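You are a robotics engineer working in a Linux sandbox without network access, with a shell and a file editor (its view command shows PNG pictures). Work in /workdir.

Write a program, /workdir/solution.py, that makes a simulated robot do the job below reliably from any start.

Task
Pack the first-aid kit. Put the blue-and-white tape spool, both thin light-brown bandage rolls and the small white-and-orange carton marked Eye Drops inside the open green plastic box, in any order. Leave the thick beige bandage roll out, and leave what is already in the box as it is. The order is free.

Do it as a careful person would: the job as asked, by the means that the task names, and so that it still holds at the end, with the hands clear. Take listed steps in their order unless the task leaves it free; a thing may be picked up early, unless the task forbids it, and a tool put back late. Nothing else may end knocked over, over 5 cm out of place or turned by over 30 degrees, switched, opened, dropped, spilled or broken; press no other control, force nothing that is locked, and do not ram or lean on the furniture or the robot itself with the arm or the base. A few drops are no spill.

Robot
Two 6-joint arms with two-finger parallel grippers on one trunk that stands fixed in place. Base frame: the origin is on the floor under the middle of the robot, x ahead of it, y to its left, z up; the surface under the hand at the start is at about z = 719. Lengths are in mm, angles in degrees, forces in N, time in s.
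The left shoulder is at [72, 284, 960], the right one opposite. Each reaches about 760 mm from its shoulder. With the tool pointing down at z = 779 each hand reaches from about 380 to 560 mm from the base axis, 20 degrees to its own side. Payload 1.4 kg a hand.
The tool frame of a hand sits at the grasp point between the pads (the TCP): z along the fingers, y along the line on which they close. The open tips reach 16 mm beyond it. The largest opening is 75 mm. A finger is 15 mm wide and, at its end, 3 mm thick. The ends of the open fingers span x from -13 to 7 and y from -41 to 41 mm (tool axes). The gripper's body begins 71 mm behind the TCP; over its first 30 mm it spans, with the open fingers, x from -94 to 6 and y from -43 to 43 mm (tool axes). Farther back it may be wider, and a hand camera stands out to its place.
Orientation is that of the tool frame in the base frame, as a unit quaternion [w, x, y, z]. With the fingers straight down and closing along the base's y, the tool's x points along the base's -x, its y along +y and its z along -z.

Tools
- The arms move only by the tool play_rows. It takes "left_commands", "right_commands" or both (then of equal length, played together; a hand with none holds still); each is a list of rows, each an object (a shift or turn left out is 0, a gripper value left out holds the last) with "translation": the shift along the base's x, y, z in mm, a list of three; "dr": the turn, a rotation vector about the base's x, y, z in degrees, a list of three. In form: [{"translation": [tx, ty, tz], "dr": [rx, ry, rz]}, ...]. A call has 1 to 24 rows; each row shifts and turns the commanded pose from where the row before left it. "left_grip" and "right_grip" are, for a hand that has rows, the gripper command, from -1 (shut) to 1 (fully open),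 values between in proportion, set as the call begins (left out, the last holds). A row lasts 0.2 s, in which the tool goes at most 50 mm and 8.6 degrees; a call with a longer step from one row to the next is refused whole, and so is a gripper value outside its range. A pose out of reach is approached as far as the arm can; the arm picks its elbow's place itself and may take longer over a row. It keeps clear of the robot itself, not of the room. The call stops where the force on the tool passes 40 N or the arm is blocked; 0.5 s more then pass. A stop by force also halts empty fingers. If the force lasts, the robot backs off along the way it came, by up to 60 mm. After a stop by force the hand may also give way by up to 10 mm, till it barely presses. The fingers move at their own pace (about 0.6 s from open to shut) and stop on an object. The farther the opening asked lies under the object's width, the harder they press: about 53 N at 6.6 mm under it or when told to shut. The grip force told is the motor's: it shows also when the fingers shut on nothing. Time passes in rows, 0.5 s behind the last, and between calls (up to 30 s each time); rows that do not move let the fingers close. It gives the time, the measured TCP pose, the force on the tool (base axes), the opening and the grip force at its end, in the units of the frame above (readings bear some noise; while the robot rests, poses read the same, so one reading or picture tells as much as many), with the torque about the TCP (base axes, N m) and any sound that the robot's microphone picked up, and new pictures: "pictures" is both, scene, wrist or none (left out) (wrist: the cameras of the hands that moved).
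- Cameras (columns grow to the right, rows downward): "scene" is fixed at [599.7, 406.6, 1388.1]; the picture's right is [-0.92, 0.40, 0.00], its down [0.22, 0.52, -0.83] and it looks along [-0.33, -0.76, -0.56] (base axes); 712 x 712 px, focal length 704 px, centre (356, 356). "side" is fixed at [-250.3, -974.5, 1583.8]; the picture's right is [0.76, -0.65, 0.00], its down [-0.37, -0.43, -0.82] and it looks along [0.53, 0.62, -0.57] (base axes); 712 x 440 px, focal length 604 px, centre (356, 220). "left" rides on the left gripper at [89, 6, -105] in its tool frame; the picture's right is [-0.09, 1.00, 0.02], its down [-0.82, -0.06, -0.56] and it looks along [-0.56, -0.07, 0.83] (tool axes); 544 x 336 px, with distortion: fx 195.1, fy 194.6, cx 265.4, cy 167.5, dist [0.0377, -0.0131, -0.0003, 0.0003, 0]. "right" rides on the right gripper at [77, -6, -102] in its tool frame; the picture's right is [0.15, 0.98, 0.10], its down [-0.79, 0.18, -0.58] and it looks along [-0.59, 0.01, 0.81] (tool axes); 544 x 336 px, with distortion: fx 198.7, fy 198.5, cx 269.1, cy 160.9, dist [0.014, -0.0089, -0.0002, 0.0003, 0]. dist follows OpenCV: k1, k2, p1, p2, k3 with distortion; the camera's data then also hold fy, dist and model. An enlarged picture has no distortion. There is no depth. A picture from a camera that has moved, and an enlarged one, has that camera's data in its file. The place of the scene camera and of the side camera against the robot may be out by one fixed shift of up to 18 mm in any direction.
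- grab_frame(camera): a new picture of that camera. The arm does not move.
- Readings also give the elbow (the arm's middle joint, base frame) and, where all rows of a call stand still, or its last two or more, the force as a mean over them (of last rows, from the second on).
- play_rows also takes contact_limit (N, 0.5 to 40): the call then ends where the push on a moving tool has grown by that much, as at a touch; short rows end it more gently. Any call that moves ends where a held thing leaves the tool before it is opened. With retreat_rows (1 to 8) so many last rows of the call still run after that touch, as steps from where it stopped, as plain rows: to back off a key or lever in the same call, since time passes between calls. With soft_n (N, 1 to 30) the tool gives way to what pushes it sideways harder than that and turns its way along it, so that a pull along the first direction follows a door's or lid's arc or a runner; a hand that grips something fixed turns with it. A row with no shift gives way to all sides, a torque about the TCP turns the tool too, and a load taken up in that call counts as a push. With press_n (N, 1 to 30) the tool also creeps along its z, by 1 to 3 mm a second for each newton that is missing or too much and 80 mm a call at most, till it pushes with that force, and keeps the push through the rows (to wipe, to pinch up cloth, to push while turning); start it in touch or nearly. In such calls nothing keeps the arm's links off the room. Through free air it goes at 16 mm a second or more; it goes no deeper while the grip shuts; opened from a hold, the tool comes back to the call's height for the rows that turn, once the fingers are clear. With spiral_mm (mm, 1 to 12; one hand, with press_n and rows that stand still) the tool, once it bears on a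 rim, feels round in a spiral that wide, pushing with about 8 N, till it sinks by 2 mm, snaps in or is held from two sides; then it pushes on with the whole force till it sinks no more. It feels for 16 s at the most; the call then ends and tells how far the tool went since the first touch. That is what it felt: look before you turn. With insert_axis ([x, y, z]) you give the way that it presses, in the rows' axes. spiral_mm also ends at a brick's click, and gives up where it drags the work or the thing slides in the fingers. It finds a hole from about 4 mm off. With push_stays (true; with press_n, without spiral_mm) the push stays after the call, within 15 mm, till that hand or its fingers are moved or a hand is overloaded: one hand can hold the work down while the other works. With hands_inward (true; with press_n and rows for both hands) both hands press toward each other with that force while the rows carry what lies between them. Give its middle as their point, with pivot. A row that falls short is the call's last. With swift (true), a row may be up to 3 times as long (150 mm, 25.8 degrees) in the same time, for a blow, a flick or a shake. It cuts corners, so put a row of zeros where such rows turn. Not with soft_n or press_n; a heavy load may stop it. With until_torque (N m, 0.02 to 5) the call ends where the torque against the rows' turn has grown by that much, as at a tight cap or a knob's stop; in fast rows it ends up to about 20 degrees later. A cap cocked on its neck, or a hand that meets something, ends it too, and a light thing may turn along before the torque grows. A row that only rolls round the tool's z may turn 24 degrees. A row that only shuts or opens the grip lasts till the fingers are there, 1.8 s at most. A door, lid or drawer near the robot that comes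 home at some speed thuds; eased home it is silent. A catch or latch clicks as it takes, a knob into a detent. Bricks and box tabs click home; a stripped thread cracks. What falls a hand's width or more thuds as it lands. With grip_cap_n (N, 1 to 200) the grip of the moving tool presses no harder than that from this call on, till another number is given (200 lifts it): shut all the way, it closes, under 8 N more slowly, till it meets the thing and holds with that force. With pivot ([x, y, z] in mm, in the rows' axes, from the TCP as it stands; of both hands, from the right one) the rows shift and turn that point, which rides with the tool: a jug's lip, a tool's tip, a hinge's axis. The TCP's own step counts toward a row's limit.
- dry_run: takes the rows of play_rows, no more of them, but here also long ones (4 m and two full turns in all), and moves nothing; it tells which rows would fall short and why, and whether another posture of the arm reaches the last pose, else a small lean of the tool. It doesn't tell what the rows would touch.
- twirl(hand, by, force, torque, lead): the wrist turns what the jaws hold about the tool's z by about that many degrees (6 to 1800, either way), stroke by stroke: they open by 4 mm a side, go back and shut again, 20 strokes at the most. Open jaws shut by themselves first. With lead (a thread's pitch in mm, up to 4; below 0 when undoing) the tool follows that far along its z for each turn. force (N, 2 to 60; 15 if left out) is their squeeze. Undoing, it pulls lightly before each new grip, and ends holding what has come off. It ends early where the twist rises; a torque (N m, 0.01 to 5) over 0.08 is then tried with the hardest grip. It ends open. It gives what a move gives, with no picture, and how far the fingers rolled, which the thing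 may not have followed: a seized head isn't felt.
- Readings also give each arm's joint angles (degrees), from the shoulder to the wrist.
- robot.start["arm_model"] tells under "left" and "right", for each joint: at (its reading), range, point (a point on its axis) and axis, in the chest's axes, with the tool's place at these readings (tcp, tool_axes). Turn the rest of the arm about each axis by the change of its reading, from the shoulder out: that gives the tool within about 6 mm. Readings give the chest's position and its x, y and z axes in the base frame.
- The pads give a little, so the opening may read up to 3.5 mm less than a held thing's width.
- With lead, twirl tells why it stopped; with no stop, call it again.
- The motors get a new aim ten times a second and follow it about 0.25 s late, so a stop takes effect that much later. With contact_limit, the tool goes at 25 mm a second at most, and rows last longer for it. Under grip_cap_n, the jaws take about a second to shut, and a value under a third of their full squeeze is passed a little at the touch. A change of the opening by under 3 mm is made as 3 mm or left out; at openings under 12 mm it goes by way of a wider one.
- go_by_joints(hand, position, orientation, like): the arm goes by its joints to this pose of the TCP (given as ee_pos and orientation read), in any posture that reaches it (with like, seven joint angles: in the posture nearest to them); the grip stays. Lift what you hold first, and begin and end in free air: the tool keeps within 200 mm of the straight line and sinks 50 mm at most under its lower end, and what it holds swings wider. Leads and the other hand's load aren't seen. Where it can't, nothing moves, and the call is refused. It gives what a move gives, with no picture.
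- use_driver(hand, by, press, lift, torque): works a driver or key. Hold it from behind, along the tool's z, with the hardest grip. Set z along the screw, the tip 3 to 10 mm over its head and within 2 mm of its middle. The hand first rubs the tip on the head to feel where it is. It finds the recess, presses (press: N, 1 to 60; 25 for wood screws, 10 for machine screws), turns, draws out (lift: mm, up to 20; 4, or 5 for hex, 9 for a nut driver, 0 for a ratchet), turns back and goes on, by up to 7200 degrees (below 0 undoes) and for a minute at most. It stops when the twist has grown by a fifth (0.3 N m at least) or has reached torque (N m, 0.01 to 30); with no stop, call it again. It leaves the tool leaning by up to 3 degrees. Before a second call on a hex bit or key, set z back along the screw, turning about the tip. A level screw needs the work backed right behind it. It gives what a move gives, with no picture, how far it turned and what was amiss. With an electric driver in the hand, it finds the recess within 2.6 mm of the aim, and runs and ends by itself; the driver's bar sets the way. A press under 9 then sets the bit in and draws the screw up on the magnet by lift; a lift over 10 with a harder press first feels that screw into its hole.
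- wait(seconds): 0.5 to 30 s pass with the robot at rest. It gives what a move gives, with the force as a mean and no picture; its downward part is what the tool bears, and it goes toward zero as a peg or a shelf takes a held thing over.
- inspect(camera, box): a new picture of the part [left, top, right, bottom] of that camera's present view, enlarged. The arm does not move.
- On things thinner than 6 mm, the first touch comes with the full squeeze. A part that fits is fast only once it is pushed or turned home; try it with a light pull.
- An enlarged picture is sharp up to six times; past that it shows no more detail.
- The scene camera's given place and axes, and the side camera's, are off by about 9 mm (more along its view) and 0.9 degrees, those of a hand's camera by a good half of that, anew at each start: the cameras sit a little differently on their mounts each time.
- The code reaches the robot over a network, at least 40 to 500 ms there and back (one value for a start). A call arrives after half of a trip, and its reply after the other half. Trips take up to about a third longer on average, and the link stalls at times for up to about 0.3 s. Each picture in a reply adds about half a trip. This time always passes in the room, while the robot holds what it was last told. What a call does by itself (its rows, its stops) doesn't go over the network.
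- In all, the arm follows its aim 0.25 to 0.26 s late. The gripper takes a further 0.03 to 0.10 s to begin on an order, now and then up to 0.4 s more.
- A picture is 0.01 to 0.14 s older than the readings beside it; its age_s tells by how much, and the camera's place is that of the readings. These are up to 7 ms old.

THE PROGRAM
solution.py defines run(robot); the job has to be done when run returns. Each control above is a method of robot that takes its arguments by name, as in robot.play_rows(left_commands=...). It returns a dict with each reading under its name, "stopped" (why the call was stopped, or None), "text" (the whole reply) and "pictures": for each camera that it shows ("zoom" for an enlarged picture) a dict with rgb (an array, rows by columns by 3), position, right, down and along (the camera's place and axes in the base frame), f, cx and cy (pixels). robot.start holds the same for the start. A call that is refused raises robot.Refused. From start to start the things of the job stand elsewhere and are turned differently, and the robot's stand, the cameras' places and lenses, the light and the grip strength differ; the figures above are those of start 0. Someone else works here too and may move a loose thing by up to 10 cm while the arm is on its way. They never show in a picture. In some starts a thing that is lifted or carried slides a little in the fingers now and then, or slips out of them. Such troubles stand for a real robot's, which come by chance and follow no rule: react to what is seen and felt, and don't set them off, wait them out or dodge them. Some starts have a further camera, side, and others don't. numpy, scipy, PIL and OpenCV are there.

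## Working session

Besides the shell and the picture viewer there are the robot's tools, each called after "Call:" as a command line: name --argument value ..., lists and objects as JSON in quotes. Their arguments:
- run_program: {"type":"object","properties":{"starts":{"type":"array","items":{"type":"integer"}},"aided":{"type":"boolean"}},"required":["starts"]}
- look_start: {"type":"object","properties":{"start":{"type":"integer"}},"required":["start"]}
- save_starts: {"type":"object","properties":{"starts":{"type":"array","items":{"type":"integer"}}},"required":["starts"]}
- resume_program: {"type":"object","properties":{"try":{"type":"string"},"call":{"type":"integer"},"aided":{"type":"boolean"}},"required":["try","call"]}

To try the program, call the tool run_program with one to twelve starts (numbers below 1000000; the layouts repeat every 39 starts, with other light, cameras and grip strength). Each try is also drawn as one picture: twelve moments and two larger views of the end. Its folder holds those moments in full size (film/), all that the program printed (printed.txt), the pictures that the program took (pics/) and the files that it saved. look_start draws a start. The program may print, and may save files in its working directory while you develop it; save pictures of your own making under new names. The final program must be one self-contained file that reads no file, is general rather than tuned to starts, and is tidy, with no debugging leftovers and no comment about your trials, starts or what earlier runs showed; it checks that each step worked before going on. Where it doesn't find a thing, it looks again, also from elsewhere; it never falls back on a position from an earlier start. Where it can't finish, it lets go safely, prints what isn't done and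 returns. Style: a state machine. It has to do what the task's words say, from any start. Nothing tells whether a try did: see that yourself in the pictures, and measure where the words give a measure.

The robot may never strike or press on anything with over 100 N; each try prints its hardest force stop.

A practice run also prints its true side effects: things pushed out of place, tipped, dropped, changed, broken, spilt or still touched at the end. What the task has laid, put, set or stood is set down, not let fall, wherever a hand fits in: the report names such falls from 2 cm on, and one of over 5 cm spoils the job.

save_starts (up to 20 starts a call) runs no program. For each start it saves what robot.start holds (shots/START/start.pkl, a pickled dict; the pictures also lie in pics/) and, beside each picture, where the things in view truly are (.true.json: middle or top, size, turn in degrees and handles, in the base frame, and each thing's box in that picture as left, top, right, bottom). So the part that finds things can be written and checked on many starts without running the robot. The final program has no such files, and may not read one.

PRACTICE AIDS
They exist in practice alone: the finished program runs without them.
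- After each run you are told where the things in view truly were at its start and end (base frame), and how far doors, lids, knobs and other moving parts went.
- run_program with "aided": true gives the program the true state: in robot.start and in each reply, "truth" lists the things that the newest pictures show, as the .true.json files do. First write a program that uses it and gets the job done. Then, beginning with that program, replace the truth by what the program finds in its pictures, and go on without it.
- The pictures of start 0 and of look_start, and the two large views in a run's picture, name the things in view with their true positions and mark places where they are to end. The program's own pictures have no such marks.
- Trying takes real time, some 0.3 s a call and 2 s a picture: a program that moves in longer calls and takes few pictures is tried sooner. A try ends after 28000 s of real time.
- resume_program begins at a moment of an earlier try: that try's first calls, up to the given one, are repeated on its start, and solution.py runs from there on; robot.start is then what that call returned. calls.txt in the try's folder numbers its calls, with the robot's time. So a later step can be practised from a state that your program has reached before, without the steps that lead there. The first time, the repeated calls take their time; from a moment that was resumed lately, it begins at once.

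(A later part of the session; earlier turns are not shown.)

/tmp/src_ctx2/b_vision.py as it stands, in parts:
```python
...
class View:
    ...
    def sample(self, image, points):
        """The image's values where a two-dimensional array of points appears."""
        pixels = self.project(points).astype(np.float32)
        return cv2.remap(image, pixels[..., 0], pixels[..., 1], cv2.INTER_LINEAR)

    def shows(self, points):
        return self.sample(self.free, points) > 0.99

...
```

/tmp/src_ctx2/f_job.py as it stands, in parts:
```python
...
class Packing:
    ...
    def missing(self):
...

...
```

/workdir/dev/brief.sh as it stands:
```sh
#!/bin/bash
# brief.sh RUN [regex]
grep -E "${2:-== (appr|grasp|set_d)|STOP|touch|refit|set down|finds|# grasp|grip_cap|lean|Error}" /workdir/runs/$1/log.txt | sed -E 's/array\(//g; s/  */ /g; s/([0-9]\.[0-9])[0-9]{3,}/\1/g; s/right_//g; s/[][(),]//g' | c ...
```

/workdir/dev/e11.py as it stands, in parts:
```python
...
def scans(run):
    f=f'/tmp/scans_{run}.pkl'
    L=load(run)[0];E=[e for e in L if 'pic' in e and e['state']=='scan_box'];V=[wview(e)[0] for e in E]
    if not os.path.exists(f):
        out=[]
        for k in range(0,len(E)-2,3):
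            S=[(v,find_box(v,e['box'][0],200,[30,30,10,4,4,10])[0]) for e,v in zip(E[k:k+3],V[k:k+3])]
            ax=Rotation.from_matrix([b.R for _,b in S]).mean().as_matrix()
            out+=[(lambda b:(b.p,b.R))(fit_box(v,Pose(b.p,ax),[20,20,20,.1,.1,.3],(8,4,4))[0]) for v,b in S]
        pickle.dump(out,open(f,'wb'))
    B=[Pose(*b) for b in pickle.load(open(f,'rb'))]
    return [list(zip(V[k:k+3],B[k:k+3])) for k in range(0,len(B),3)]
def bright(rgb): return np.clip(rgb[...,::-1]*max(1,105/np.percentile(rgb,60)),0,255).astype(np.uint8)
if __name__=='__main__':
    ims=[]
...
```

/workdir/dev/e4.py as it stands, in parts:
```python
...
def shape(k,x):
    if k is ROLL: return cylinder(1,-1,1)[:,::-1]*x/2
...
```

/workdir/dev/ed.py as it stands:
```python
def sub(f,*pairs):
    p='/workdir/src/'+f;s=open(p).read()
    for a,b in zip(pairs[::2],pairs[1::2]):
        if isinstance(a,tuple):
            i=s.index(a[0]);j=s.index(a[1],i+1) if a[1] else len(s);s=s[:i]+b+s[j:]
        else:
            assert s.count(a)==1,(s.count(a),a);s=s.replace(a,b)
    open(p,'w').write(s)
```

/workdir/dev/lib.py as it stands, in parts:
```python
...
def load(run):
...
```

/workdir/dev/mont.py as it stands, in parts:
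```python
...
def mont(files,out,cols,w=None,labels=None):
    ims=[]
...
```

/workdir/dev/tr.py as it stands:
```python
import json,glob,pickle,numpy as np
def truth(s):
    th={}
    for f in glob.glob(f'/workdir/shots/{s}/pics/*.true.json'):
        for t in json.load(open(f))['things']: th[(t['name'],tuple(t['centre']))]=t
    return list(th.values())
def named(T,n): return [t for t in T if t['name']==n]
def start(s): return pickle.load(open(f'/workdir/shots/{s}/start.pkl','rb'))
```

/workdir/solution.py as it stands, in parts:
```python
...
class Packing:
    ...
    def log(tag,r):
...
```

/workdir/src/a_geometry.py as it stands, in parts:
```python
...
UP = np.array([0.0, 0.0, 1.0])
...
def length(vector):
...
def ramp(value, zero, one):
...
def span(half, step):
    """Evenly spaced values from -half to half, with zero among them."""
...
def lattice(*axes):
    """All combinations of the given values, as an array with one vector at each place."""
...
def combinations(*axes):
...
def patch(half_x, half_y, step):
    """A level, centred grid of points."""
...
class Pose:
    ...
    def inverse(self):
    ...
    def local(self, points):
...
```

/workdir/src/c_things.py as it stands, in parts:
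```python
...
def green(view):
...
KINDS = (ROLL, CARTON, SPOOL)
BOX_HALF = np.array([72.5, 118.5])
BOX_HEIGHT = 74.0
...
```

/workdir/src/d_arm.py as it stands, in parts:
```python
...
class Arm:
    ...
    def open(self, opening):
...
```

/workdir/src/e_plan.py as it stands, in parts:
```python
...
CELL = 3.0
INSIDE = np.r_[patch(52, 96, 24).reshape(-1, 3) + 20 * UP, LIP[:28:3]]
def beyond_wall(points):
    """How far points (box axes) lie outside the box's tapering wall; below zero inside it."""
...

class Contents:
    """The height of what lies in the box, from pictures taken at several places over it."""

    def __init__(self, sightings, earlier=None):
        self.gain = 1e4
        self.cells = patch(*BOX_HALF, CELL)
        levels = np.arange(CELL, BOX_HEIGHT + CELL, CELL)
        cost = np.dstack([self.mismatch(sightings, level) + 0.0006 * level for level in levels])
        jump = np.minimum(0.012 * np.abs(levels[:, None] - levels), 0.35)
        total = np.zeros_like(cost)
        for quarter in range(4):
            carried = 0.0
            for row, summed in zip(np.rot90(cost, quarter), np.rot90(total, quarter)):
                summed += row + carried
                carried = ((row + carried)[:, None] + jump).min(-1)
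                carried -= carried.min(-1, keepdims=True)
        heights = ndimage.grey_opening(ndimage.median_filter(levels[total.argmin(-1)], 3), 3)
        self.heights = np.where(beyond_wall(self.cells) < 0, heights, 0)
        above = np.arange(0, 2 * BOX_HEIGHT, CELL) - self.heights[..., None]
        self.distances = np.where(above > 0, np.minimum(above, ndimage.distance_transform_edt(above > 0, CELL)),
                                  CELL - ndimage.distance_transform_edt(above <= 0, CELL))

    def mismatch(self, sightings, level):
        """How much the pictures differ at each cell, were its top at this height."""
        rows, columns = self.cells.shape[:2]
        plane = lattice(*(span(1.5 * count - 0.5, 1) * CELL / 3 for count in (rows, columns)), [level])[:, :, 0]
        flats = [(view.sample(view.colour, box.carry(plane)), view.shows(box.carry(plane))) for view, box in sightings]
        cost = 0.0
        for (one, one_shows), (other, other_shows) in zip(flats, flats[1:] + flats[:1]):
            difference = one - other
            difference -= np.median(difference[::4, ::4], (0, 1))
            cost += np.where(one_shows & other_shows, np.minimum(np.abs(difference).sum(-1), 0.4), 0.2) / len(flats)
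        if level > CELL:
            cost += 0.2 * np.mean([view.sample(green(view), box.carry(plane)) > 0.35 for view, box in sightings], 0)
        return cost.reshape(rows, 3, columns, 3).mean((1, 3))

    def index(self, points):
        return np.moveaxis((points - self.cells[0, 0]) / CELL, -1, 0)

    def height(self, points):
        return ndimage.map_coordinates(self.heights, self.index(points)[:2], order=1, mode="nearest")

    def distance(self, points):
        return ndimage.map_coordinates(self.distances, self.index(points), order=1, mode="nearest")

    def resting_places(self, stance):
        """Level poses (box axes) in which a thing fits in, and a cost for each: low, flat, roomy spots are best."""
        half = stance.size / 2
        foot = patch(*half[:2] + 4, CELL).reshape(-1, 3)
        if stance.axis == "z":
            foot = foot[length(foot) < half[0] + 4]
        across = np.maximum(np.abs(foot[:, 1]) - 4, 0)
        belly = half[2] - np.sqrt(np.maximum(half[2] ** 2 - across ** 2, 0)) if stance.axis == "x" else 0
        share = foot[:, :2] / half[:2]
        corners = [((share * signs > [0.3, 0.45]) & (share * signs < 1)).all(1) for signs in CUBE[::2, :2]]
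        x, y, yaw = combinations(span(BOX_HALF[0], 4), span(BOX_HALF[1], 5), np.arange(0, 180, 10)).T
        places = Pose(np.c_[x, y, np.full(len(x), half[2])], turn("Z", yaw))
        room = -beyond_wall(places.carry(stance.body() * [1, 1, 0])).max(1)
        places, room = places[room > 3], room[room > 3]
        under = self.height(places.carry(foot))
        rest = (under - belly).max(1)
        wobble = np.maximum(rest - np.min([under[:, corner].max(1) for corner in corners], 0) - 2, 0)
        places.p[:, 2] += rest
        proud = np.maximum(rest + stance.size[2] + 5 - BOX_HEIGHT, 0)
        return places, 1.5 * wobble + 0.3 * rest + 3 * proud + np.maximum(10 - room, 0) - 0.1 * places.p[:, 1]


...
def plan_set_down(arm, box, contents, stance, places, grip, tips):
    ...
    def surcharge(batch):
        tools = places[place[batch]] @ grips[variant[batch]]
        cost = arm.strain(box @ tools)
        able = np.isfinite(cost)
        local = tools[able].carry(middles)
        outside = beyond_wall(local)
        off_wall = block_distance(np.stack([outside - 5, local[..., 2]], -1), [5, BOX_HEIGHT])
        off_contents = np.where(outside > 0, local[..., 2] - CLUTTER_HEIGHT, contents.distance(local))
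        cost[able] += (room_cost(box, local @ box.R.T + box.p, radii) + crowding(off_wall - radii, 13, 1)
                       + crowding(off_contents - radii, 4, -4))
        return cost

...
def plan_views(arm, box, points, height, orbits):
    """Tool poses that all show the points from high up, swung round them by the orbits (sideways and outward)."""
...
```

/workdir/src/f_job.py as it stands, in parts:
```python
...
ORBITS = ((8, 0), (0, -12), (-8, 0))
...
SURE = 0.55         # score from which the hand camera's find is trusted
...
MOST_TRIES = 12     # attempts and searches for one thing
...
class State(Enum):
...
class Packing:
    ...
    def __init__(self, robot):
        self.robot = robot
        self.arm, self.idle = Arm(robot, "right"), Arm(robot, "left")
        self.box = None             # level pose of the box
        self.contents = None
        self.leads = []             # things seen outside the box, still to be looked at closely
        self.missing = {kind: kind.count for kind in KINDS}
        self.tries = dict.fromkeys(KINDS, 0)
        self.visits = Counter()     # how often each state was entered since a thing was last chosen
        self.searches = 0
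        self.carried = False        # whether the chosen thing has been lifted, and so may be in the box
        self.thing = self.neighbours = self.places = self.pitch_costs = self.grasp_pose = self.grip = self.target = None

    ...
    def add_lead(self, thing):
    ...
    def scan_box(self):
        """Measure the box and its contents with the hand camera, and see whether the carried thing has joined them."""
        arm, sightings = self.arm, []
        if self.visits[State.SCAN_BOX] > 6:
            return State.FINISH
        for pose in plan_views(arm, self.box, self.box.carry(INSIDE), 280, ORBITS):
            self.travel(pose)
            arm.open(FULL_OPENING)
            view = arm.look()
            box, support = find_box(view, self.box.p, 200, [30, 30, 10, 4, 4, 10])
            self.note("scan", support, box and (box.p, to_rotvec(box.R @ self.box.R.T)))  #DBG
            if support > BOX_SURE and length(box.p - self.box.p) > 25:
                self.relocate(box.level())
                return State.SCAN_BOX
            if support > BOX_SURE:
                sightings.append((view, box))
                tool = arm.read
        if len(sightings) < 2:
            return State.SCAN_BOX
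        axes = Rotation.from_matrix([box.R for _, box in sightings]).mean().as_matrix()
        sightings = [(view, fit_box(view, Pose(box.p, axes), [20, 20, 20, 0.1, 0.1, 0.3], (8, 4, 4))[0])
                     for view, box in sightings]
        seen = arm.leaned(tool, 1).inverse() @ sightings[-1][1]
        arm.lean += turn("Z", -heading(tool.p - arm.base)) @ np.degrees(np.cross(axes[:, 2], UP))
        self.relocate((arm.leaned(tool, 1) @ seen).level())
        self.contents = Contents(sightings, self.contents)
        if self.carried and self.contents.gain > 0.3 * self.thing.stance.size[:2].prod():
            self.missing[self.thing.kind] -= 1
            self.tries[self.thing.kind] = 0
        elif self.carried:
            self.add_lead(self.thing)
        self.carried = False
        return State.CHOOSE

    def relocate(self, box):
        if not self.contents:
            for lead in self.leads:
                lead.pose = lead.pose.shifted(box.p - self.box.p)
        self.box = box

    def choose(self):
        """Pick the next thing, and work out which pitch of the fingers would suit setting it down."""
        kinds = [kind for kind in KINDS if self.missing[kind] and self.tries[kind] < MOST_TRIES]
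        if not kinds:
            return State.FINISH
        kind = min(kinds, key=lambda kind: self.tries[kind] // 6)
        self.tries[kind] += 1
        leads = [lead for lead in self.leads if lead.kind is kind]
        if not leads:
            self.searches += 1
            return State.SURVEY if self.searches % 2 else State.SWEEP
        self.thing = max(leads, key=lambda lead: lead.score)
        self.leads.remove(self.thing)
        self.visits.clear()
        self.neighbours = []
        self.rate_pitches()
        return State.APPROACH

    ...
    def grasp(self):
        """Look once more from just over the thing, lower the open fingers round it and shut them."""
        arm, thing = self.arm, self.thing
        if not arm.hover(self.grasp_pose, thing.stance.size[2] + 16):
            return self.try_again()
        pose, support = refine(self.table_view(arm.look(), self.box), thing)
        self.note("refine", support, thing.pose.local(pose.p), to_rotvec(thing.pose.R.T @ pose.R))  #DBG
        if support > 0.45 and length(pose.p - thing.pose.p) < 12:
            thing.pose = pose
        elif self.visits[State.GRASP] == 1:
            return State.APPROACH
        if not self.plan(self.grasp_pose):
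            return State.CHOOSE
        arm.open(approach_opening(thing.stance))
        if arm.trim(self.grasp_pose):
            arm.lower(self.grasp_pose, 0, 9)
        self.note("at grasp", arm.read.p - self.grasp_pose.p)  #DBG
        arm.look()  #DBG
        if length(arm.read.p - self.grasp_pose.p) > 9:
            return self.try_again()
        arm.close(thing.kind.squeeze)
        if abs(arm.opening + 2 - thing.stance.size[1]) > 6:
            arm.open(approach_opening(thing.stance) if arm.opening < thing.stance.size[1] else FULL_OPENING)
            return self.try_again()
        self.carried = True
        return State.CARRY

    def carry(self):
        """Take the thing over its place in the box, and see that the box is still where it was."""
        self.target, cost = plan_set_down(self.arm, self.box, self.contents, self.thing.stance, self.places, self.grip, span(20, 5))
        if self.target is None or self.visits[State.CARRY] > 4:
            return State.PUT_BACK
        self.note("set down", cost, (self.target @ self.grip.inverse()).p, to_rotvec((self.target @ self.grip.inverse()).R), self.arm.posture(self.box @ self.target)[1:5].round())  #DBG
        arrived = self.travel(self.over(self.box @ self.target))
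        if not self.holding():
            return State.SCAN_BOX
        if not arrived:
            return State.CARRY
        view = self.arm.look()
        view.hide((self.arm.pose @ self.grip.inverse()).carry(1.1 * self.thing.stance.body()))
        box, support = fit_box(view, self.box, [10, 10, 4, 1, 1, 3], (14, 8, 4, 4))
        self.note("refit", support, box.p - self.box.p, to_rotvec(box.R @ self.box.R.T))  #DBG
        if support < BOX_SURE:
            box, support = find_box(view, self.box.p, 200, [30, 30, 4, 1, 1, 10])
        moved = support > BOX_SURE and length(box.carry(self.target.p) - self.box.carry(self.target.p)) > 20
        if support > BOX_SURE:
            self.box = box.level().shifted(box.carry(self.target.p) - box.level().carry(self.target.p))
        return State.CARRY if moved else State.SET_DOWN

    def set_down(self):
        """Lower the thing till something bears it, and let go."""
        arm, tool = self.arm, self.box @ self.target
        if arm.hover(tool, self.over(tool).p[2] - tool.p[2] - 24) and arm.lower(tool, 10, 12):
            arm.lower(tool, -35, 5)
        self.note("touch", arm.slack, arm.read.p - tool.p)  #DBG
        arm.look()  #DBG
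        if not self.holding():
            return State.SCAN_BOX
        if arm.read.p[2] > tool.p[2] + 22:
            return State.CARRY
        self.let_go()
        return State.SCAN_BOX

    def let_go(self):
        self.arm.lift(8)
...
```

View /workdir/view/a.png

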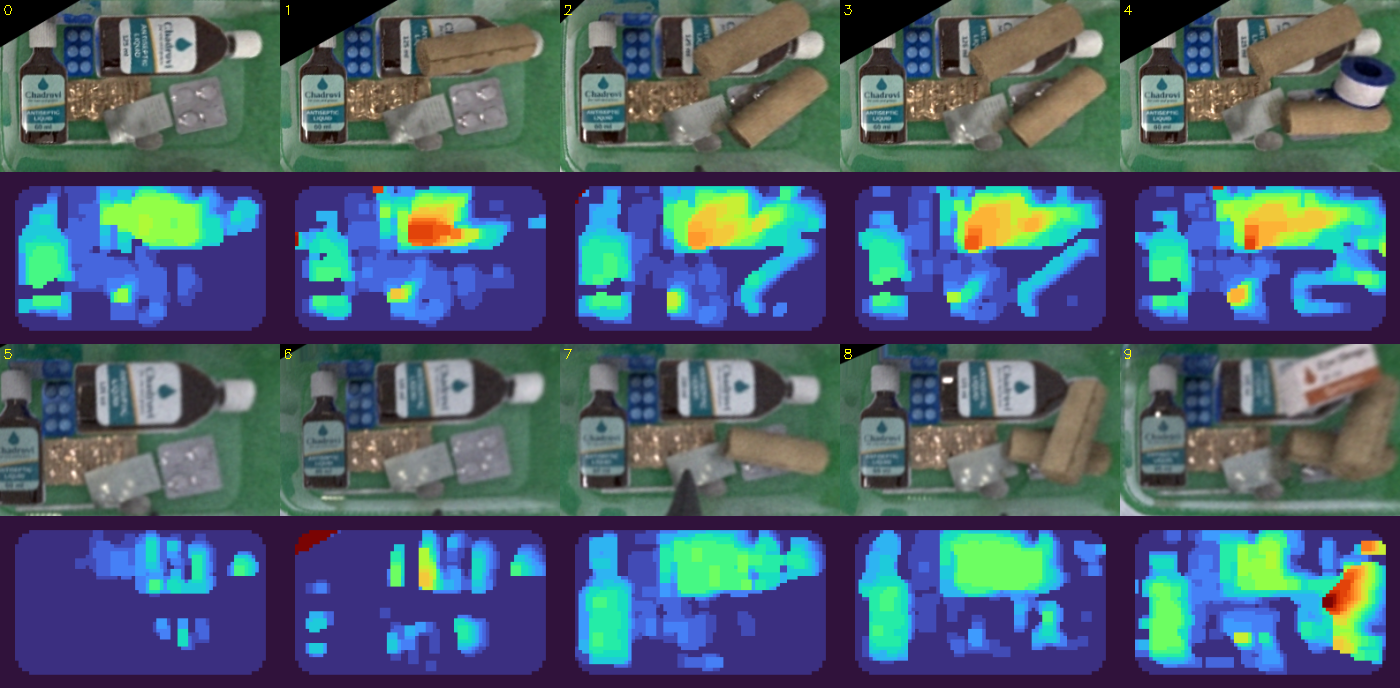

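```bash
cd /workdir; rm -f /tmp/scans_*; python - <<'E'
s=open('dev/e11.py').read()
s=s.replace("E=[e for e in L if 'pic' in e and e['state']=='scan_box']","E=[x for m in L if 'H' in m and [x for x in L if 'pic' in x and x['n']>m['n']][:1] and [x for x in L if 'pic' in x and x['n']>m['n']][0]['state']!='scan_box' or m is [y for y in L if 'H' in y][-1] for x in [x for x in L if 'pic' in x and x['n']<=m['n']][-3:]]")
open('dev/e11.py','w').write(s)
E
cat > dev/e15.py <<'E'
from e11 import *
def heights(S,wl=1,cap=.4,slope=.012,jcap=.35,bias=.0006,gp=.2,hp=0,op=3,cl=1):
    cells=patch(*BOX_HALF,CELL);levels=np.arange(CELL,BOX_HEIGHT+CELL,CELL);rows,columns=cells.shape[:2];cost=[]
    G=[(green(v)*ramp(v.yellow,-.05,.05)).astype(np.float32) for v,b in S]
    for level in levels:
        plane=lattice(*(span(1.5*c-.5,1)*CELL/3 for c in(rows,columns)),[level])[:,:,0]
        fl=[(v.sample(v.colour,b.carry(plane)),v.shows(b.carry(plane))) for v,b in S];c=0
        for (a,sa),(o,so) in zip(fl,fl[1:]+fl[:1]):
            d=a-o;d-=np.median(d[::4,::4],(0,1))
            if hp: d[...,2]-=cv2.GaussianBlur(d[...,2],(0,0),hp)
            c+=np.where(sa&so,np.minimum(np.abs(d)@[1.5,1.5,wl],cap),cap/2)/len(fl)
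        if level>CELL: c+=gp*np.mean([v.sample(g,b.carry(plane))>.3 for g,(v,b) in zip(G,S)],0)
        cost.append(c.reshape(rows,3,columns,3).mean((1,3))+bias*level)
    cost=np.dstack(cost);jump=np.minimum(slope*np.abs(levels[:,None]-levels),jcap);total=np.zeros_like(cost)
    for q in range(4):
        carried=0.
        for row,summed in zip(np.rot90(cost,q),np.rot90(total,q)):
            summed+=row+carried;carried=((row+carried)[:,None]+jump).min(-1);carried-=carried.min(-1,keepdims=True)
    h=ndimage.grey_closing(ndimage.grey_opening(ndimage.median_filter(levels[total.argmin(-1)],3),op),cl)
    return np.where(beyond_wall(cells)<0,h,0)
def cm(H,sh): return cv2.resize(cv2.applyColorMap((np.clip(H,0,75)*3.4).astype(np.uint8),cv2.COLORMAP_TURBO),sh,interpolation=0)
if __name__=='__main__':
    VAR=eval(sys.argv[1]);ims=[]
    for run in sys.argv[2:]:
        S=scans(run)[0];v,B=S[2];o=bright(v.sample(v.rgb,B.carry(patch(73,119,1.2)+25*UP)))
        ims.append(np.vstack([o]+[cm(heights(S,**k),o.shape[1::-1]) for k in VAR]))
    mont(ims,'view/a.png',8)
E
python dev/e15.py "[{},dict(hp=4,wl=1.5),dict(wl=.5,jcap=.6,slope=.02),dict(hp=3,wl=1.5,jcap=.6,slope=.02,op=4,cl=4)]" 008_start4 008_start8 008_start13 007_start17 007_start8 007_start13 006_start0
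```

```text
(no output)
```

View /workdir/view/a.png

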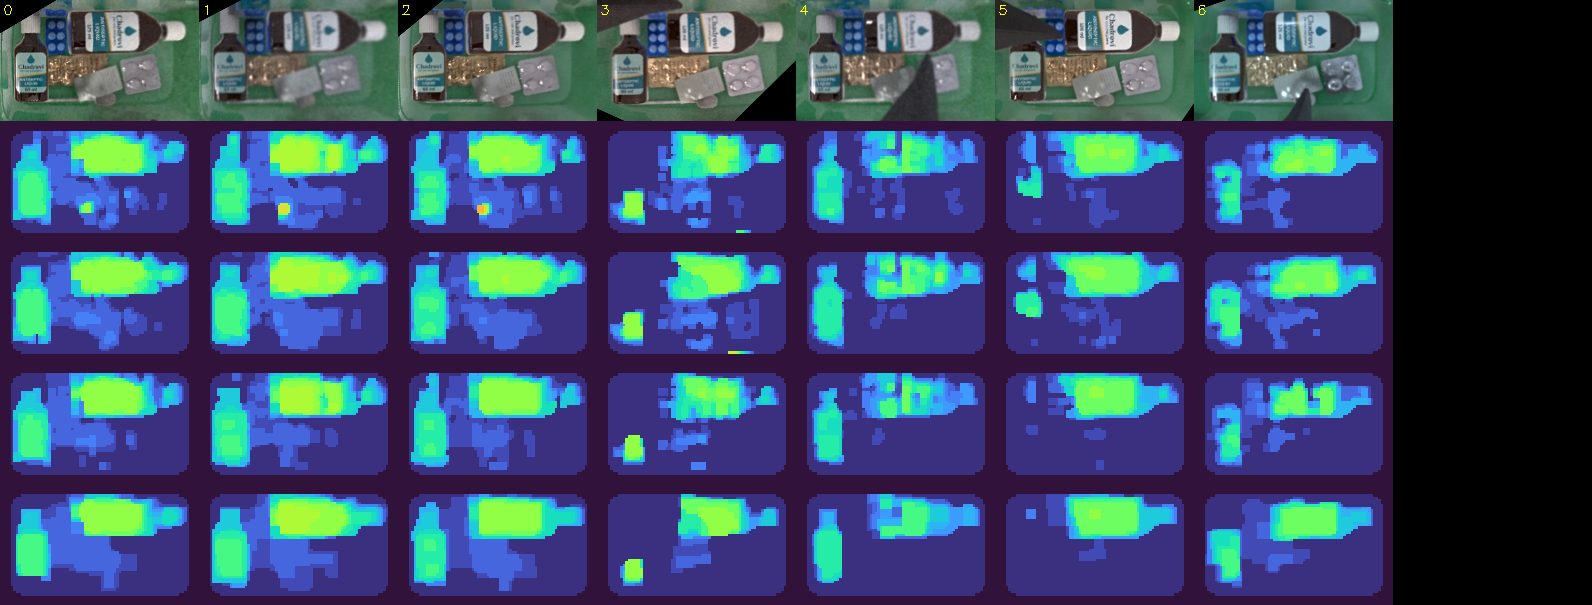

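```bash
cd /workdir; cat > dev/e16.py <<'E'
from e15 import *
def change(S,S0,H):
    pts=patch(*BOX_HALF,CELL)+(ndimage.uniform_filter(H,7)+18)[...,None]*UP;out=[]
    for v,b in S:
        v0,b0=min(S0,key=lambda s:length(s[1].local(s[0].camera.p)-b.local(v.camera.p)))
        d=v.sample(cv2.blur(v.colour,(3,3)),b.carry(pts))-v0.sample(cv2.blur(v0.colour,(3,3)),b0.carry(pts));d-=np.median(d,(0,1))
        out.append(np.minimum(np.abs(d)@[2,2,1],.8)*(v.shows(b.carry(pts))&v0.shows(b0.carry(pts))))
    return ndimage.gaussian_filter(np.mean(out,0),1)*(beyond_wall(pts)<0)
ims=[]
for run in sys.argv[1:]:
    A=scans(run);H=heights(A[0],hp=4,wl=1.5,jcap=.45,slope=.015,cl=4)
    for S0,S in list(zip(A,A[1:]))[:4]:
        v,B=S[1];o=bright(v.sample(v.rgb,B.carry(patch(73,119,1.2)+25*UP)));c=change(S,S0,H);m=ndimage.binary_opening(c>.36,np.ones((5,5)));H=H+28*m
        ims.append(np.vstack([o,cm(c*90,o.shape[1::-1]),cm(H,o.shape[1::-1])]));print(m.sum()*9,end=' ')
mont(ims,'view/a.png',8)
E
python dev/e16.py 008_start4 008_start8 007_start17 008_start13
```

```text
3969 8784 3366 5427 5265 3141 11565 15066 819 6390 3690 7011 3762 3177 3294 
```

View /workdir/view/a.png

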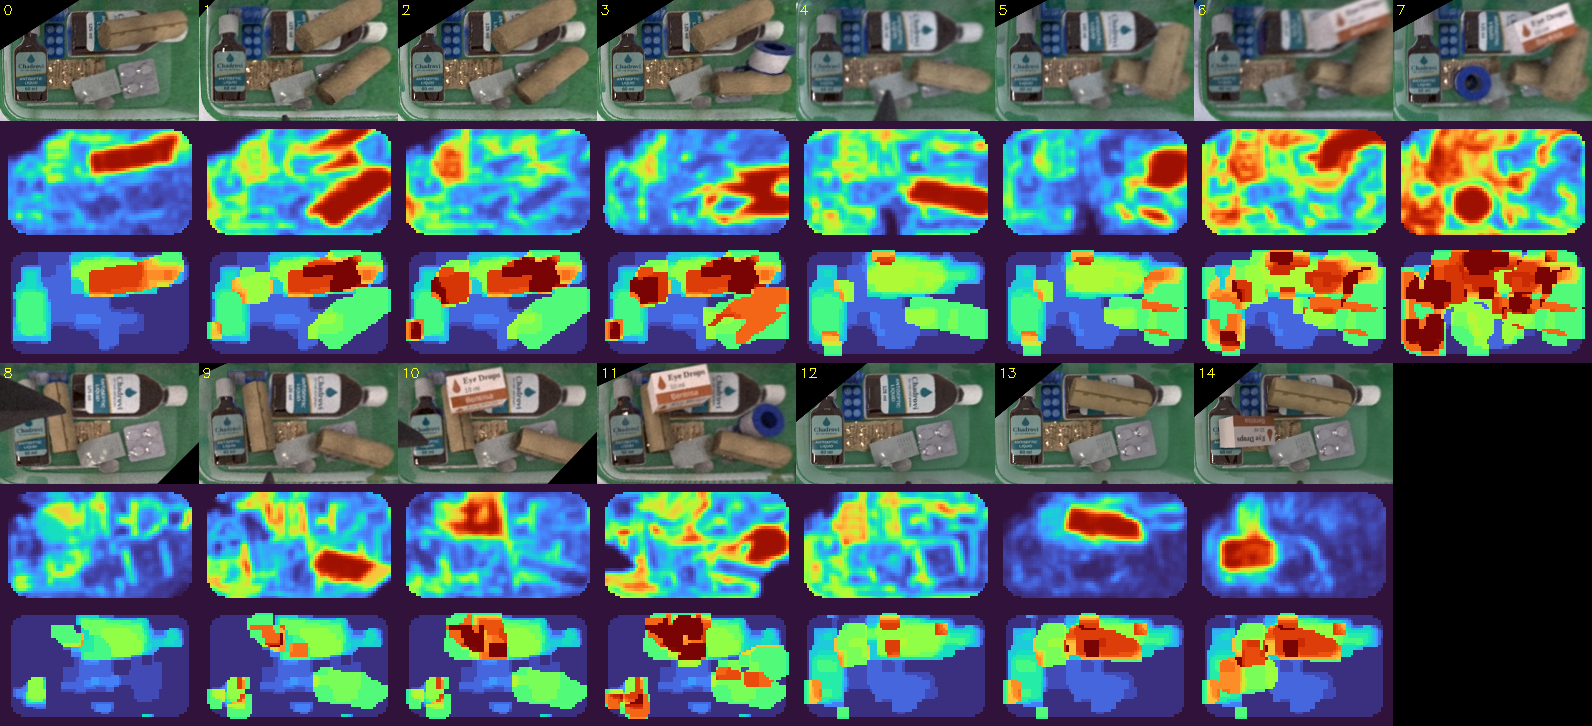

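```bash
cd /workdir; cat > dev/e16.py <<'E'
from e15 import *
def change(S,S0,H):
    pts=patch(*BOX_HALF,CELL)+(ndimage.uniform_filter(H,7)+18)[...,None]*UP;out=[]
    for v,b in S:
        v0,b0=min(S0,key=lambda s:length(s[1].local(s[0].camera.p)-b.local(v.camera.p)))
        a,o=v.sample(cv2.blur(v.colour,(3,3)),b.carry(pts)),v0.sample(v0.colour,b0.carry(pts));a-=np.median(a-o,(0,1))
        d=np.min([ndimage.uniform_filter(np.minimum(np.abs(a-np.roll(ndimage.gaussian_filter(o,(.5,.5,0)),s,(0,1)))@[1.5,1.5,1],.8),3) for s in combinations([-1,0,1],[-1,0,1]).astype(int)],0)
        out.append(d*(v.shows(b.carry(pts))&v0.shows(b0.carry(pts))))
    return np.mean(out,0)*(beyond_wall(pts)<0)
ims=[]
for run in sys.argv[1:]:
    A=scans(run);H=heights(A[0],hp=4,wl=1.5,jcap=.45,slope=.015,cl=4)
    for S0,S in list(zip(A,A[1:]))[:4]:
        v,B=S[1];o=bright(v.sample(v.rgb,B.carry(patch(73,119,1.2)+25*UP)));c=change(S,A[0],H);m=ndimage.binary_opening(c>.45,np.ones((5,5)))
        ims.append(np.vstack([o,cm(c*90,o.shape[1::-1]),cm(H+28*m,o.shape[1::-1])]));print(m.sum()*9,ndimage.binary_opening(change(S,S0,H)>.45,np.ones((5,5))).sum()*9,end=' | ')
mont(ims,'view/a.png',8)
E
python dev/e16.py 008_start4 008_start8 007_start17 008_start13
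```

```text
3204 3204 | 6354 3636 | 6300 0 | 8262 2484 | 2736 2736 | 5499 1917 | 8100 3429 | 9621 2142 | 0 0 | 3618 2376 | 3609 2457 | 7110 1584 | 0 0 | 2673 2619 | 5229 2466 | 
```

View /workdir/view/a.png

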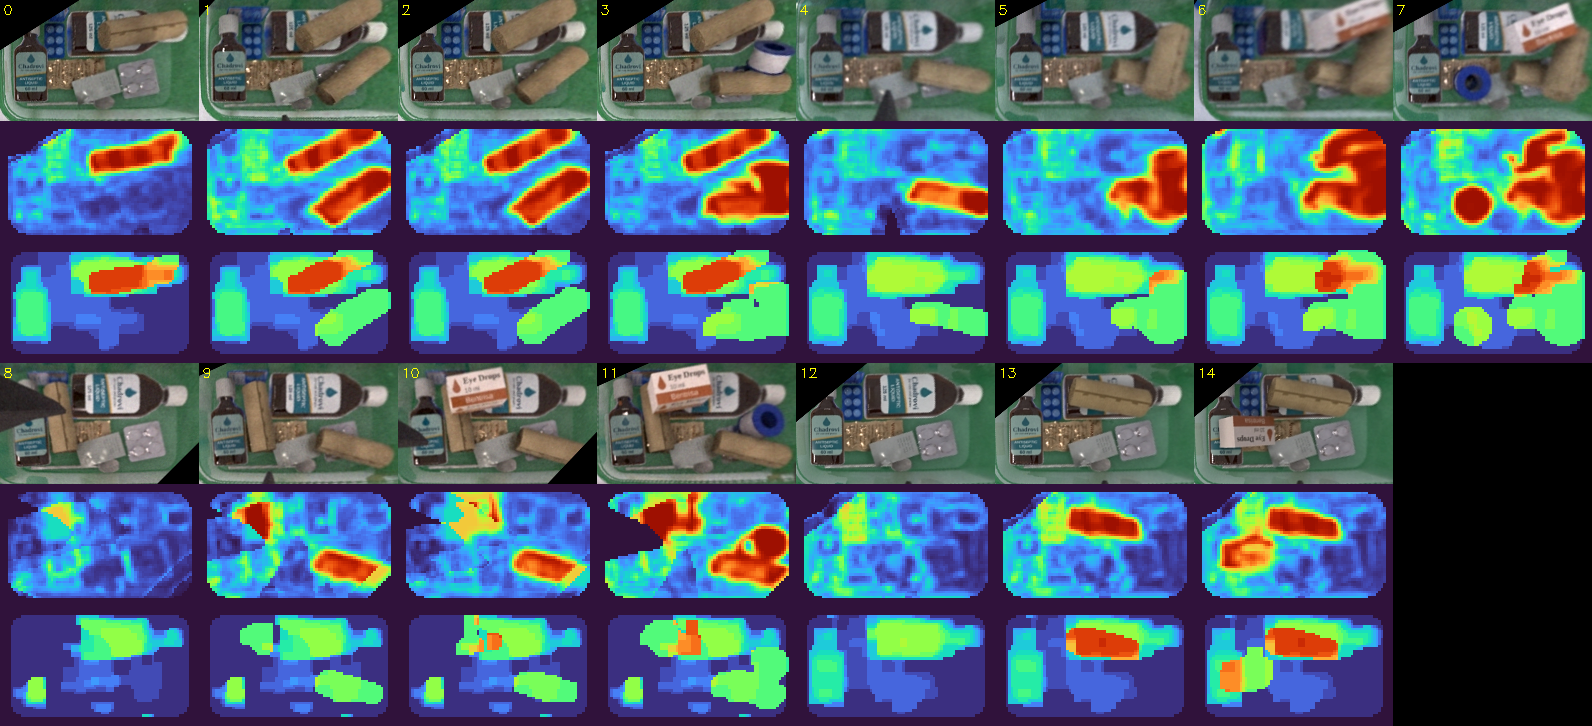

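```bash
cd /workdir/dev; python - <<'E'
from ed import sub
sub('e_plan.py',
('class Contents','    def index('),'''class Contents:
    """The height of what lies in the box. A sighting is a view from above and the box's pose in that view."""

    def __init__(self, sightings):
        self.cells = patch(*BOX_HALF, CELL)
        self.first = self.latest = sightings
        self.ground = self.measure(sightings)
        self.laid = np.zeros_like(self.ground)
        self.heights = self.taken = self.distances = None
        self.update(sightings)

    def measure(self, sightings):
        """The heights at which the views agree best, smoothed along rows and columns."""
        levels = np.arange(CELL, BOX_HEIGHT + CELL, CELL)
        bare = [green(view) * ramp(view.yellow, -0.05, 0.05) for view, _ in sightings]
        cost = np.dstack([self.mismatch(sightings, bare, level) + 0.0006 * level for level in levels])
        jump = np.minimum(0.015 * np.abs(levels[:, None] - levels), 0.45)
        total = np.zeros_like(cost)
        for quarter in range(4):
            carried = 0.0
            for row, summed in zip(np.rot90(cost, quarter), np.rot90(total, quarter)):
                summed += row + carried
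                carried = ((row + carried)[:, None] + jump).min(-1)
                carried -= carried.min(-1, keepdims=True)
        heights = ndimage.grey_closing(ndimage.grey_opening(ndimage.median_filter(levels[total.argmin(-1)], 3), 3), 4)
        return np.where(beyond_wall(self.cells) < 0, heights, 0)

    def mismatch(self, sightings, bare, level):
        """How much the views differ at each cell, or show the bare box there, were its top at this height."""
        rows, columns = self.cells.shape[:2]
        plane = lattice(*(span(1.5 * count - 0.5, 1) * CELL / 3 for count in (rows, columns)), [level])[:, :, 0]
        planes = [(view, box.carry(plane)) for view, box in sightings]
        flats = [(view.sample(view.colour, points), view.shows(points)) for view, points in planes]
        cost = sum(0.2 * (view.sample(image, points) > 0.3) * (level > CELL) for (view, points), image in zip(planes, bare))
        for (one, one_shows), (other, other_shows) in zip(flats, flats[1:] + flats[:1]):
            difference = one - other
            difference -= np.median(difference[::4, ::4], (0, 1))
            difference[..., 2] -= cv2.GaussianBlur(difference[..., 2], (0, 0), 4)
            cost += np.where(one_shows & other_shows, np.minimum(1.5 * np.abs(difference).sum(-1), 0.4), 0.2)
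        return cost.reshape(rows, 3, columns, 3).mean((1, 3)) / len(flats)

    def changed(self, sightings, earlier):
        """The cells that look different now, however the views are shifted by a cell."""
        points = self.cells + (ndimage.uniform_filter(self.ground, 7)[..., None] + 18) * UP
        change = 0.0
        for view, box in sightings:
            eye = box.local(view.camera.p)
            old_view, old_box = min(earlier, key=lambda old: length(old[1].local(old[0].camera.p) - eye))
            now = view.sample(cv2.blur(view.colour, (3, 3)), box.carry(points))
            then = old_view.sample(cv2.blur(old_view.colour, (3, 3)), old_box.carry(points))
            now -= np.median(now - then, (0, 1))
            differences = [np.abs(now - np.roll(then, (i, j), (0, 1))) @ [1.5, 1.5, 1] for i in (-1, 0, 1) for j in (-1, 0, 1)]
            shown = view.shows(box.carry(points)) & old_view.shows(old_box.carry(points))
            change += shown * ndimage.uniform_filter(np.minimum(differences, 0.8), (1, 3, 3)).min(0) / len(sightings)
        return ndimage.binary_opening((change > 0.42) & (beyond_wall(points) < 0), np.ones((5, 5)))

    def record(self, stance, pose):
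        """Take note of a thing that was set down in this pose (box axes)."""
        local = pose.level().local(self.cells)[..., :2] / stance.size[:2]
        covered = (length(local) if stance.axis == "z" else np.abs(local).max(-1)) < 0.5
        self.laid[covered] = pose.p[2] + stance.size[2] / 2

    def update(self, sightings):
        """Add what has come into the box; tell the area that has changed since the last update."""
        gain = self.changed(sightings, self.latest).sum() * CELL ** 2
        added = ndimage.binary_erosion(self.changed(sightings, self.first), iterations=2)
        self.latest = sightings
        self.taken = added | (self.laid > 0)
        self.heights = np.maximum(self.ground + 28 * added, self.laid)
        above = np.arange(0, 2 * BOX_HEIGHT, CELL) - self.heights[..., None]
        self.distances = np.where(above > 0, np.minimum(above, ndimage.distance_transform_edt(above > 0, CELL)),
                                  CELL - ndimage.distance_transform_edt(above <= 0, CELL))
        return gain

''',
('    def index(','    def resting_places'),'''    def look_up(self, table, points):
        index = np.moveaxis((points - self.cells[0, 0]) / CELL, -1, 0)
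        return ndimage.map_coordinates(table, index[:table.ndim], float, order=1, mode="nearest")

''',
'''        under = self.height(places.carry(foot))
''','''        under = self.look_up(self.heights, places.carry(foot))
        stacked = ramp(self.look_up(self.taken, places.carry(foot)).mean(1), 0, 0.25)
''',
'''        return places, 1.5 * wobble + 0.3 * rest + 3 * proud + np.maximum(10 - room, 0) - 0.1 * places.p[:, 1]
''','''        rolling = (0.5 * rest - 0.12 * places.p[:, 1]) * (stance.axis == "x")
        return places, 1.5 * wobble + 0.3 * rest + rolling + 25 * stacked + 3 * proud + np.maximum(8 - room, 0)
''',
'contents.distance(local)','contents.look_up(contents.distances, local)')
sub('f_job.py',
'''        for pose in plan_views(arm, self.box, self.box.carry(INSIDE), 280, ORBITS):
''','''        self.viewpoints = self.viewpoints or plan_views(arm, self.box, self.box.carry(INSIDE), 280, ORBITS)
        for pose in self.viewpoints:
''',
'''                self.relocate(box.level())
''','''                self.relocate(box.level())
                self.viewpoints = []
''',
'''        self.contents = None
''','''        self.contents = None
        self.viewpoints = []        # tool poses from which the box is scanned
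''',
('        self.contents = Contents(sightings, self.contents)','    def relocate'),'''        self.contents = self.contents or Contents(sightings)
        gain = self.contents.update(sightings)
        self.note("gain", gain)  #DBG
        if self.carried and gain > 0.4 * self.thing.stance.size[:2].prod():
            self.count_packed()
        elif self.carried:
            self.add_lead(self.thing)
        self.carried = False
        return State.CHOOSE

    def count_packed(self):
        self.missing[self.thing.kind] = max(self.missing[self.thing.kind] - 1, 0)
        self.tries[self.thing.kind] = self.searches = 0
        self.carried = False

''',
'''        kinds = [kind for kind in KINDS if self.missing[kind] and self.tries[kind] < MOST_TRIES]
        if not kinds:
            return State.FINISH
''','''        self.leads = [lead for lead in self.leads if self.missing[lead.kind] or lead.score > SURE + 0.1]
        kinds = [kind for kind in KINDS if self.tries[kind] < MOST_TRIES
                 and (self.missing[kind] or any(lead.kind is kind for lead in self.leads))]
        if not kinds:
            self.searches += 1
            return State.SURVEY if self.searches == 1 else State.FINISH
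''',
'''        self.let_go()
        return State.SCAN_BOX

    def let_go''','''        self.contents.record(self.thing.stance, self.box.inverse() @ arm.pose @ self.grip.inverse())
        self.let_go()
        self.count_packed()
        return State.SCAN_BOX

    def let_go''',
'''        return State.CARRY if moved else State.SET_DOWN
''','''        if moved:
            self.viewpoints = []
        return State.CARRY if moved else State.SET_DOWN
''',
'''        self.carried = True
''','''        self.carried = True
        self.leads = [lead for lead in self.leads if length(lead.pose.p - thing.pose.p) > 25]
''')
E
./build.sh debug; cat > /workdir/dev/res.py <<'E'
# res.py RUNNO : final places of the four things in box axes, from the logged truth
from lib import *
import os,re
for d in sorted(glob.glob(f'/workdir/runs/{sys.argv[1]}_*'),key=lambda d:int(d.split('start')[1])):
    txt=open(d+'/log.txt').read();st=re.findall(r'^== (\w+)',txt,re.M)
    print(os.path.basename(d),''.join(dict(survey='V',sweep='W',scan_box='B',choose=' ',approach='a',grasp='g',carry='c',set_down='s',put_back='P',finish='F').get(s,s) for s in st),'ERR' if 'Traceback' in txt else '')
E
```

```text
1228 lines
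```

Call:
run_program --starts '[4,13]' --aided true

```text
start 4: the program ran to its end; ended at 382 s after 187 calls; force stops 0; side effects: none; picture: runs/010_start4/film.png
truly, at the start (base frame, mm): tape spool middle [706.0, -231.0, 729.0], turned 30.0 degrees; first-aid box middle [643.0, -351.0, 753.0], turned -130.0 degrees; bandage roll middle [563.0, -118.0, 729.0]; bandage roll middle [517.0, -216.0, 728.0]; eye drop carton middle [463.0, -67.0, 731.0], turned -25.0 degrees; tablet strip middle [495.0, -389.0, 730.0], turned -129.0 degrees; plaster pack middle [487.0, -382.0, 722.0], turned -130.0 degrees; tube cap middle [517.0, -471.0, 727.0], turned -34.0 degrees; ointment tube middle [539.0, -438.0, 722.0], turned -34.0 degrees; antiseptic bottle middle [580.0, -299.0, 732.0], turned -39.0 degrees; medicine spoon middle [586.0, -372.0, 723.0], turned -128.0 degrees; crepe bandage middle [585.0, -464.0, 738.0]; bottle cap middle [607.0, -265.0, 732.0], turned -39.0 degrees; vitamin strip middle [617.0, -347.0, 722.0], turned -129.0 degrees; empty foil wrapper middle [625.0, -377.0, 726.0], its own corners [[605.0, -352.0, 725.0], [593.0, -380.0, 726.0], [646.0, -403.0, 725.0], [658.0, -374.0, 725.0]], 100% lying open; cut tablet strip middle [624.0, -297.0, 722.0], turned -129.0 degrees
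truly, at the end (base frame, mm): tape spool middle [641.0, -325.0, 763.0], turned 38.0 degrees; first-aid box middle [643.0, -351.0, 753.0], turned -130.0 degrees; bandage roll middle [630.0, -367.0, 738.0]; bandage roll middle [706.0, -395.0, 750.0]; eye drop carton middle [584.0, -327.0, 756.0], turned -36.0 degrees; tablet strip middle [495.0, -389.0, 730.0], turned -129.0 degrees; plaster pack middle [487.0, -382.0, 722.0], turned -130.0 degrees; tube cap middle [517.0, -471.0, 727.0], turned -34.0 degrees; ointment tube middle [539.0, -438.0, 722.0], turned -34.0 degrees; antiseptic bottle middle [581.0, -299.0, 732.0], turned -39.0 degrees; medicine spoon middle [586.0, -372.0, 723.0], turned -128.0 degrees; crepe bandage middle [585.0, -464.0, 738.0]; bottle cap middle [608.0, -266.0, 732.0], turned -39.0 degrees; vitamin strip middle [620.0, -348.0, 722.0], turned -129.0 degrees; cut tablet strip middle [624.0, -297.0, 722.0], turned -129.0 degrees; short tablet strip middle [633.0, -267.0, 735.0], turned 50.0 degrees

start 13: the program ran to its end; ended at 362 s after 177 calls; force stops 0; side effects: none; picture: runs/010_start13/film.png
truly, at the start (base frame, mm): tape spool middle [706.0, -255.0, 734.0], turned 135.0 degrees; first-aid box middle [640.0, -372.0, 758.0], turned -135.0 degrees; bandage roll middle [581.0, -133.0, 734.0]; bandage roll middle [527.0, -226.0, 733.0]; eye drop carton middle [357.0, -7.0, 736.0], turned 172.0 degrees; plaster pack middle [480.0, -387.0, 727.0], turned -149.0 degrees; tablet strip middle [485.0, -397.0, 735.0], turned -149.0 degrees; antiseptic bottle middle [582.0, -314.0, 737.0], turned -45.0 degrees; ointment tube middle [529.0, -449.0, 727.0], turned -39.0 degrees; bottle cap middle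 [612.0, -283.0, 737.0], turned -45.0 degrees; tube cap middle [504.0, -480.0, 732.0], turned -39.0 degrees; medicine spoon middle [581.0, -388.0, 728.0], turned -133.0 degrees; short tablet strip middle [637.0, -288.0, 740.0], turned 45.0 degrees; cut tablet strip middle [626.0, -316.0, 727.0], turned -135.0 degrees; vitamin strip middle [614.0, -366.0, 727.0], turned -134.0 degrees; tablet strip middle [642.0, -210.0, 724.0], turned -41.0 degrees
truly, at the end (base frame, mm): tape spool middle [586.0, -320.0, 762.0], turned 136.0 degrees; first-aid box middle [640.0, -372.0, 758.0], turned -135.0 degrees; bandage roll middle [677.0, -367.0, 767.0]; bandage roll middle [626.0, -384.0, 742.0]; eye drop carton middle [260.0, -11.0, 736.0], turned 173.0 degrees; plaster pack middle [480.0, -387.0, 727.0], turned -149.0 degrees; tablet strip middle [485.0, -397.0, 735.0], turned -149.0 degrees; antiseptic bottle middle [583.0, -314.0, 737.0], turned -44.0 degrees; ointment tube middle [529.0, -449.0, 727.0], turned -39.0 degrees; bottle cap middle [613.0, -284.0, 737.0], turned -44.0 degrees; tube cap middle [504.0, -480.0, 732.0], turned -39.0 degrees; medicine spoon middle [581.0, -388.0, 728.0], turned -133.0 degrees; short tablet strip middle [637.0, -288.0, 740.0], turned 45.0 degrees; cut tablet strip middle [626.0, -316.0, 727.0], turned -135.0 degrees; vitamin strip middle [619.0, -366.0, 727.0], turned -135.0 degrees; tablet strip middle [642.0, -210.0, 724.0], turned -41.0 degrees
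Not packed: 1 x eye-drop carton
```

```bash
cd /workdir; python dev/res.py 010; for r in 4 13; do echo "--- $r"; dev/brief.sh 010_start$r 'STOP|touch|set down|at grasp|gain|Error' 120; done; ls runs/010_start4
```

```text
010_start4 VB agcsB agcsB agcsB agcsB V F 
010_start13 VBB agcsB agcsB aga a a V a a agcsB a a V a a W F 
--- 4
 # gain 0.0
 # at grasp -1.2 -0.1 -2.0
 # set down 11.7 20.0 -5.0 26.0 -0.0 -0.0 80.0 158.0 22.0 41.0 488.0
 # touch 4.0  2.5 -0.6 -6.8
 # gain 1584.0
 # at grasp  0.3 -0.4 -0.2
 # set down 25.76 -28.0 35.0 50.0  7.3 8.7 99.7 144.0 6.0 24.0 496.0
 # touch 4.5  4.3 -1.0 -3.3
 # gain 3420.0
 # at grasp -2.2 -1.5 -2.0
 # set down 12.78  16.0 -75.0 45.0  0.0 0.0 90.0 168.0 10.0 36.0 478.0
 # touch 4.63  2.6 -0.3 -2.6
 # gain 2709.0
 # at grasp -1.5 -0.6 -1.6
 # set down 19.36 -20.0 -25.0 49.0 -4.4 3.7 99.9 140.0 22.0 22.0 427.0
 # touch 7.94  5.9 0.1 -5.0
 # gain 6795.0
--- 13
 # gain 0.0
 # at grasp -0.4 0.6 0.2
 # set down 10.95  20.0 -15.0 23.9  0.0 0.0 80.0 163.0 19.0 48.0 496.0
 # touch 4.85  3.5 -0.4 4.0
 # gain 1584.0
 # at grasp -2.8 -0.7 -1.2
 # set down 32.16 -28.0 15.0 53.0  7.3 8.7 99.7 148.0 6.0 30.0 497.0
 # touch 10.1 5.2 0.2 2.1
 # gain 3339.0
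 # at grasp -0.1 0.3 0.8
 # set down 15.51  0.0 -75.0 43.0 -7.9 7.9 89.8 154.0 25.0 43.0 433.0
 # touch 5.92  4.3 -0.3 -0.5
 # gain 1782.0
calls.txt
film
film.png
log.pkl
log.txt
pics
printed.txt
solution.py
```

```bash
cd /workdir; dev/brief.sh 010_start13 '== (appr|surv|sweep|grasp)|finds|# grasp|refine|leads' 200 | sed -n '/approach eye/,$p' | head -30; python - <<'E'
import sys;sys.path.insert(0,'dev')
from lib import *
for e in load('010_start13')[0]:
    if 'pic' in e and e['kind']=='eye-drop carton': print(e['n'],e['state'],e['cam'],[t['centre'] for t in e['truth'] if 'carton' in t['name']],end='; ')
E
```

```text
== approach eye-drop carton
 # grasp 19.8 20.0 0.0 3.0 354.3 -7.6 747.6 167.0 16.0 53.0 368.0
 # finds 'e' 0.91 353.7 0.3 739.8 170.0 'e' 0.71 339.3 2.6 759.6 81.0
 # grasp 20.8 17.5 0.0 3.0 349.8 1.0 748.9 169.0 14.0 56.0 378.0
== grasp eye-drop carton
 # refine 0.0 0.0 0.0 0.0 0.0 0.0 0.0
== approach eye-drop carton
 # grasp 20.3 17.5 0.0 3.0 349.8 1.0 748.9 169.0 14.0 56.0 378.0
 # finds 'e' 0.38 477.6 65.1 735.4 133.0
== approach eye-drop carton
 # grasp False None
== approach eye-drop carton
 # grasp False None
== survey eye-drop carton
 # leads 'eye-' 1.03 259.3 -12.5 738.6 'tape' 1.09  706.7 -256.3 736.8 'band' 0.44  594.8 -497.4 737.7 'eye-' 0.55  768.7 -231.5 738.7 'eye-' 0.37  660.8 -157.3 738.7 'eye-' 0.36  876.5 -338.4 738.7
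== approach eye-drop carton
 # grasp  80.8 -15.0 -5.0 11.0 259.3 -11.8 756.9 192.0 -10.0 52.0 402.0
 # finds 'e' 0.9 258.0 -6.5 732.7 172.0
 # grasp False None
== approach eye-drop carton
 # grasp False None
== approach tape spool
 # grasp 87.4 47.5 5.0 11.0  701.9 -251.9 751.1 144.0 34.0 46.0 511.0
 # finds 't' 0.93  710.5 -256.7 736.5 1.0
 # grasp 84.1 45.0 10.0 11.0  705.7 -252.5 750.9 144.0 31.0 50.0 508.0
== grasp tape spool
 # refine 1.0 -0.0 -1.9 -0.4  0.9 0.4 -0.0
 # grasp 87.1 45.0 10.0 11.0  705.7 -254.4 750.5 143.0 30.0 50.0 508.0
== approach eye-drop carton
 # grasp  98.9 15.0 -20.0 11.0  657.3 -159.9 755.5 154.0 0.0 -53.0 511.0
98 approach right [[357.0, -7.0, 736.0]]; 101 grasp right [[260.0, -11.0, 736.0]]; 104 approach right [[260.0, -11.0, 736.0]]; 106 survey scene [[260.0, -11.0, 736.0]]; 107 survey side [[260.0, -11.0, 736.0]]; 109 approach right [[260.0, -11.0, 736.0]]; 153 approach right [[260.0, -11.0, 736.0]]; 155 survey scene [[260.0, -11.0, 736.0]]; 156 survey side [[260.0, -11.0, 736.0]]; 158 approach right [[260.0, -11.0, 736.0]]; 161 sweep right [[260.0, -11.0, 736.0]]; 165 sweep right [[260.0, -11.0, 736.0]]; 167 sweep right [[260.0, -11.0, 736.0]]; 170 sweep right [[260.0, -11.0, 736.0]]; 173 sweep right [[260.0, -11.0, 736.0]]; 175 sweep right [[260.0, -11.0, 736.0]]; 
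```

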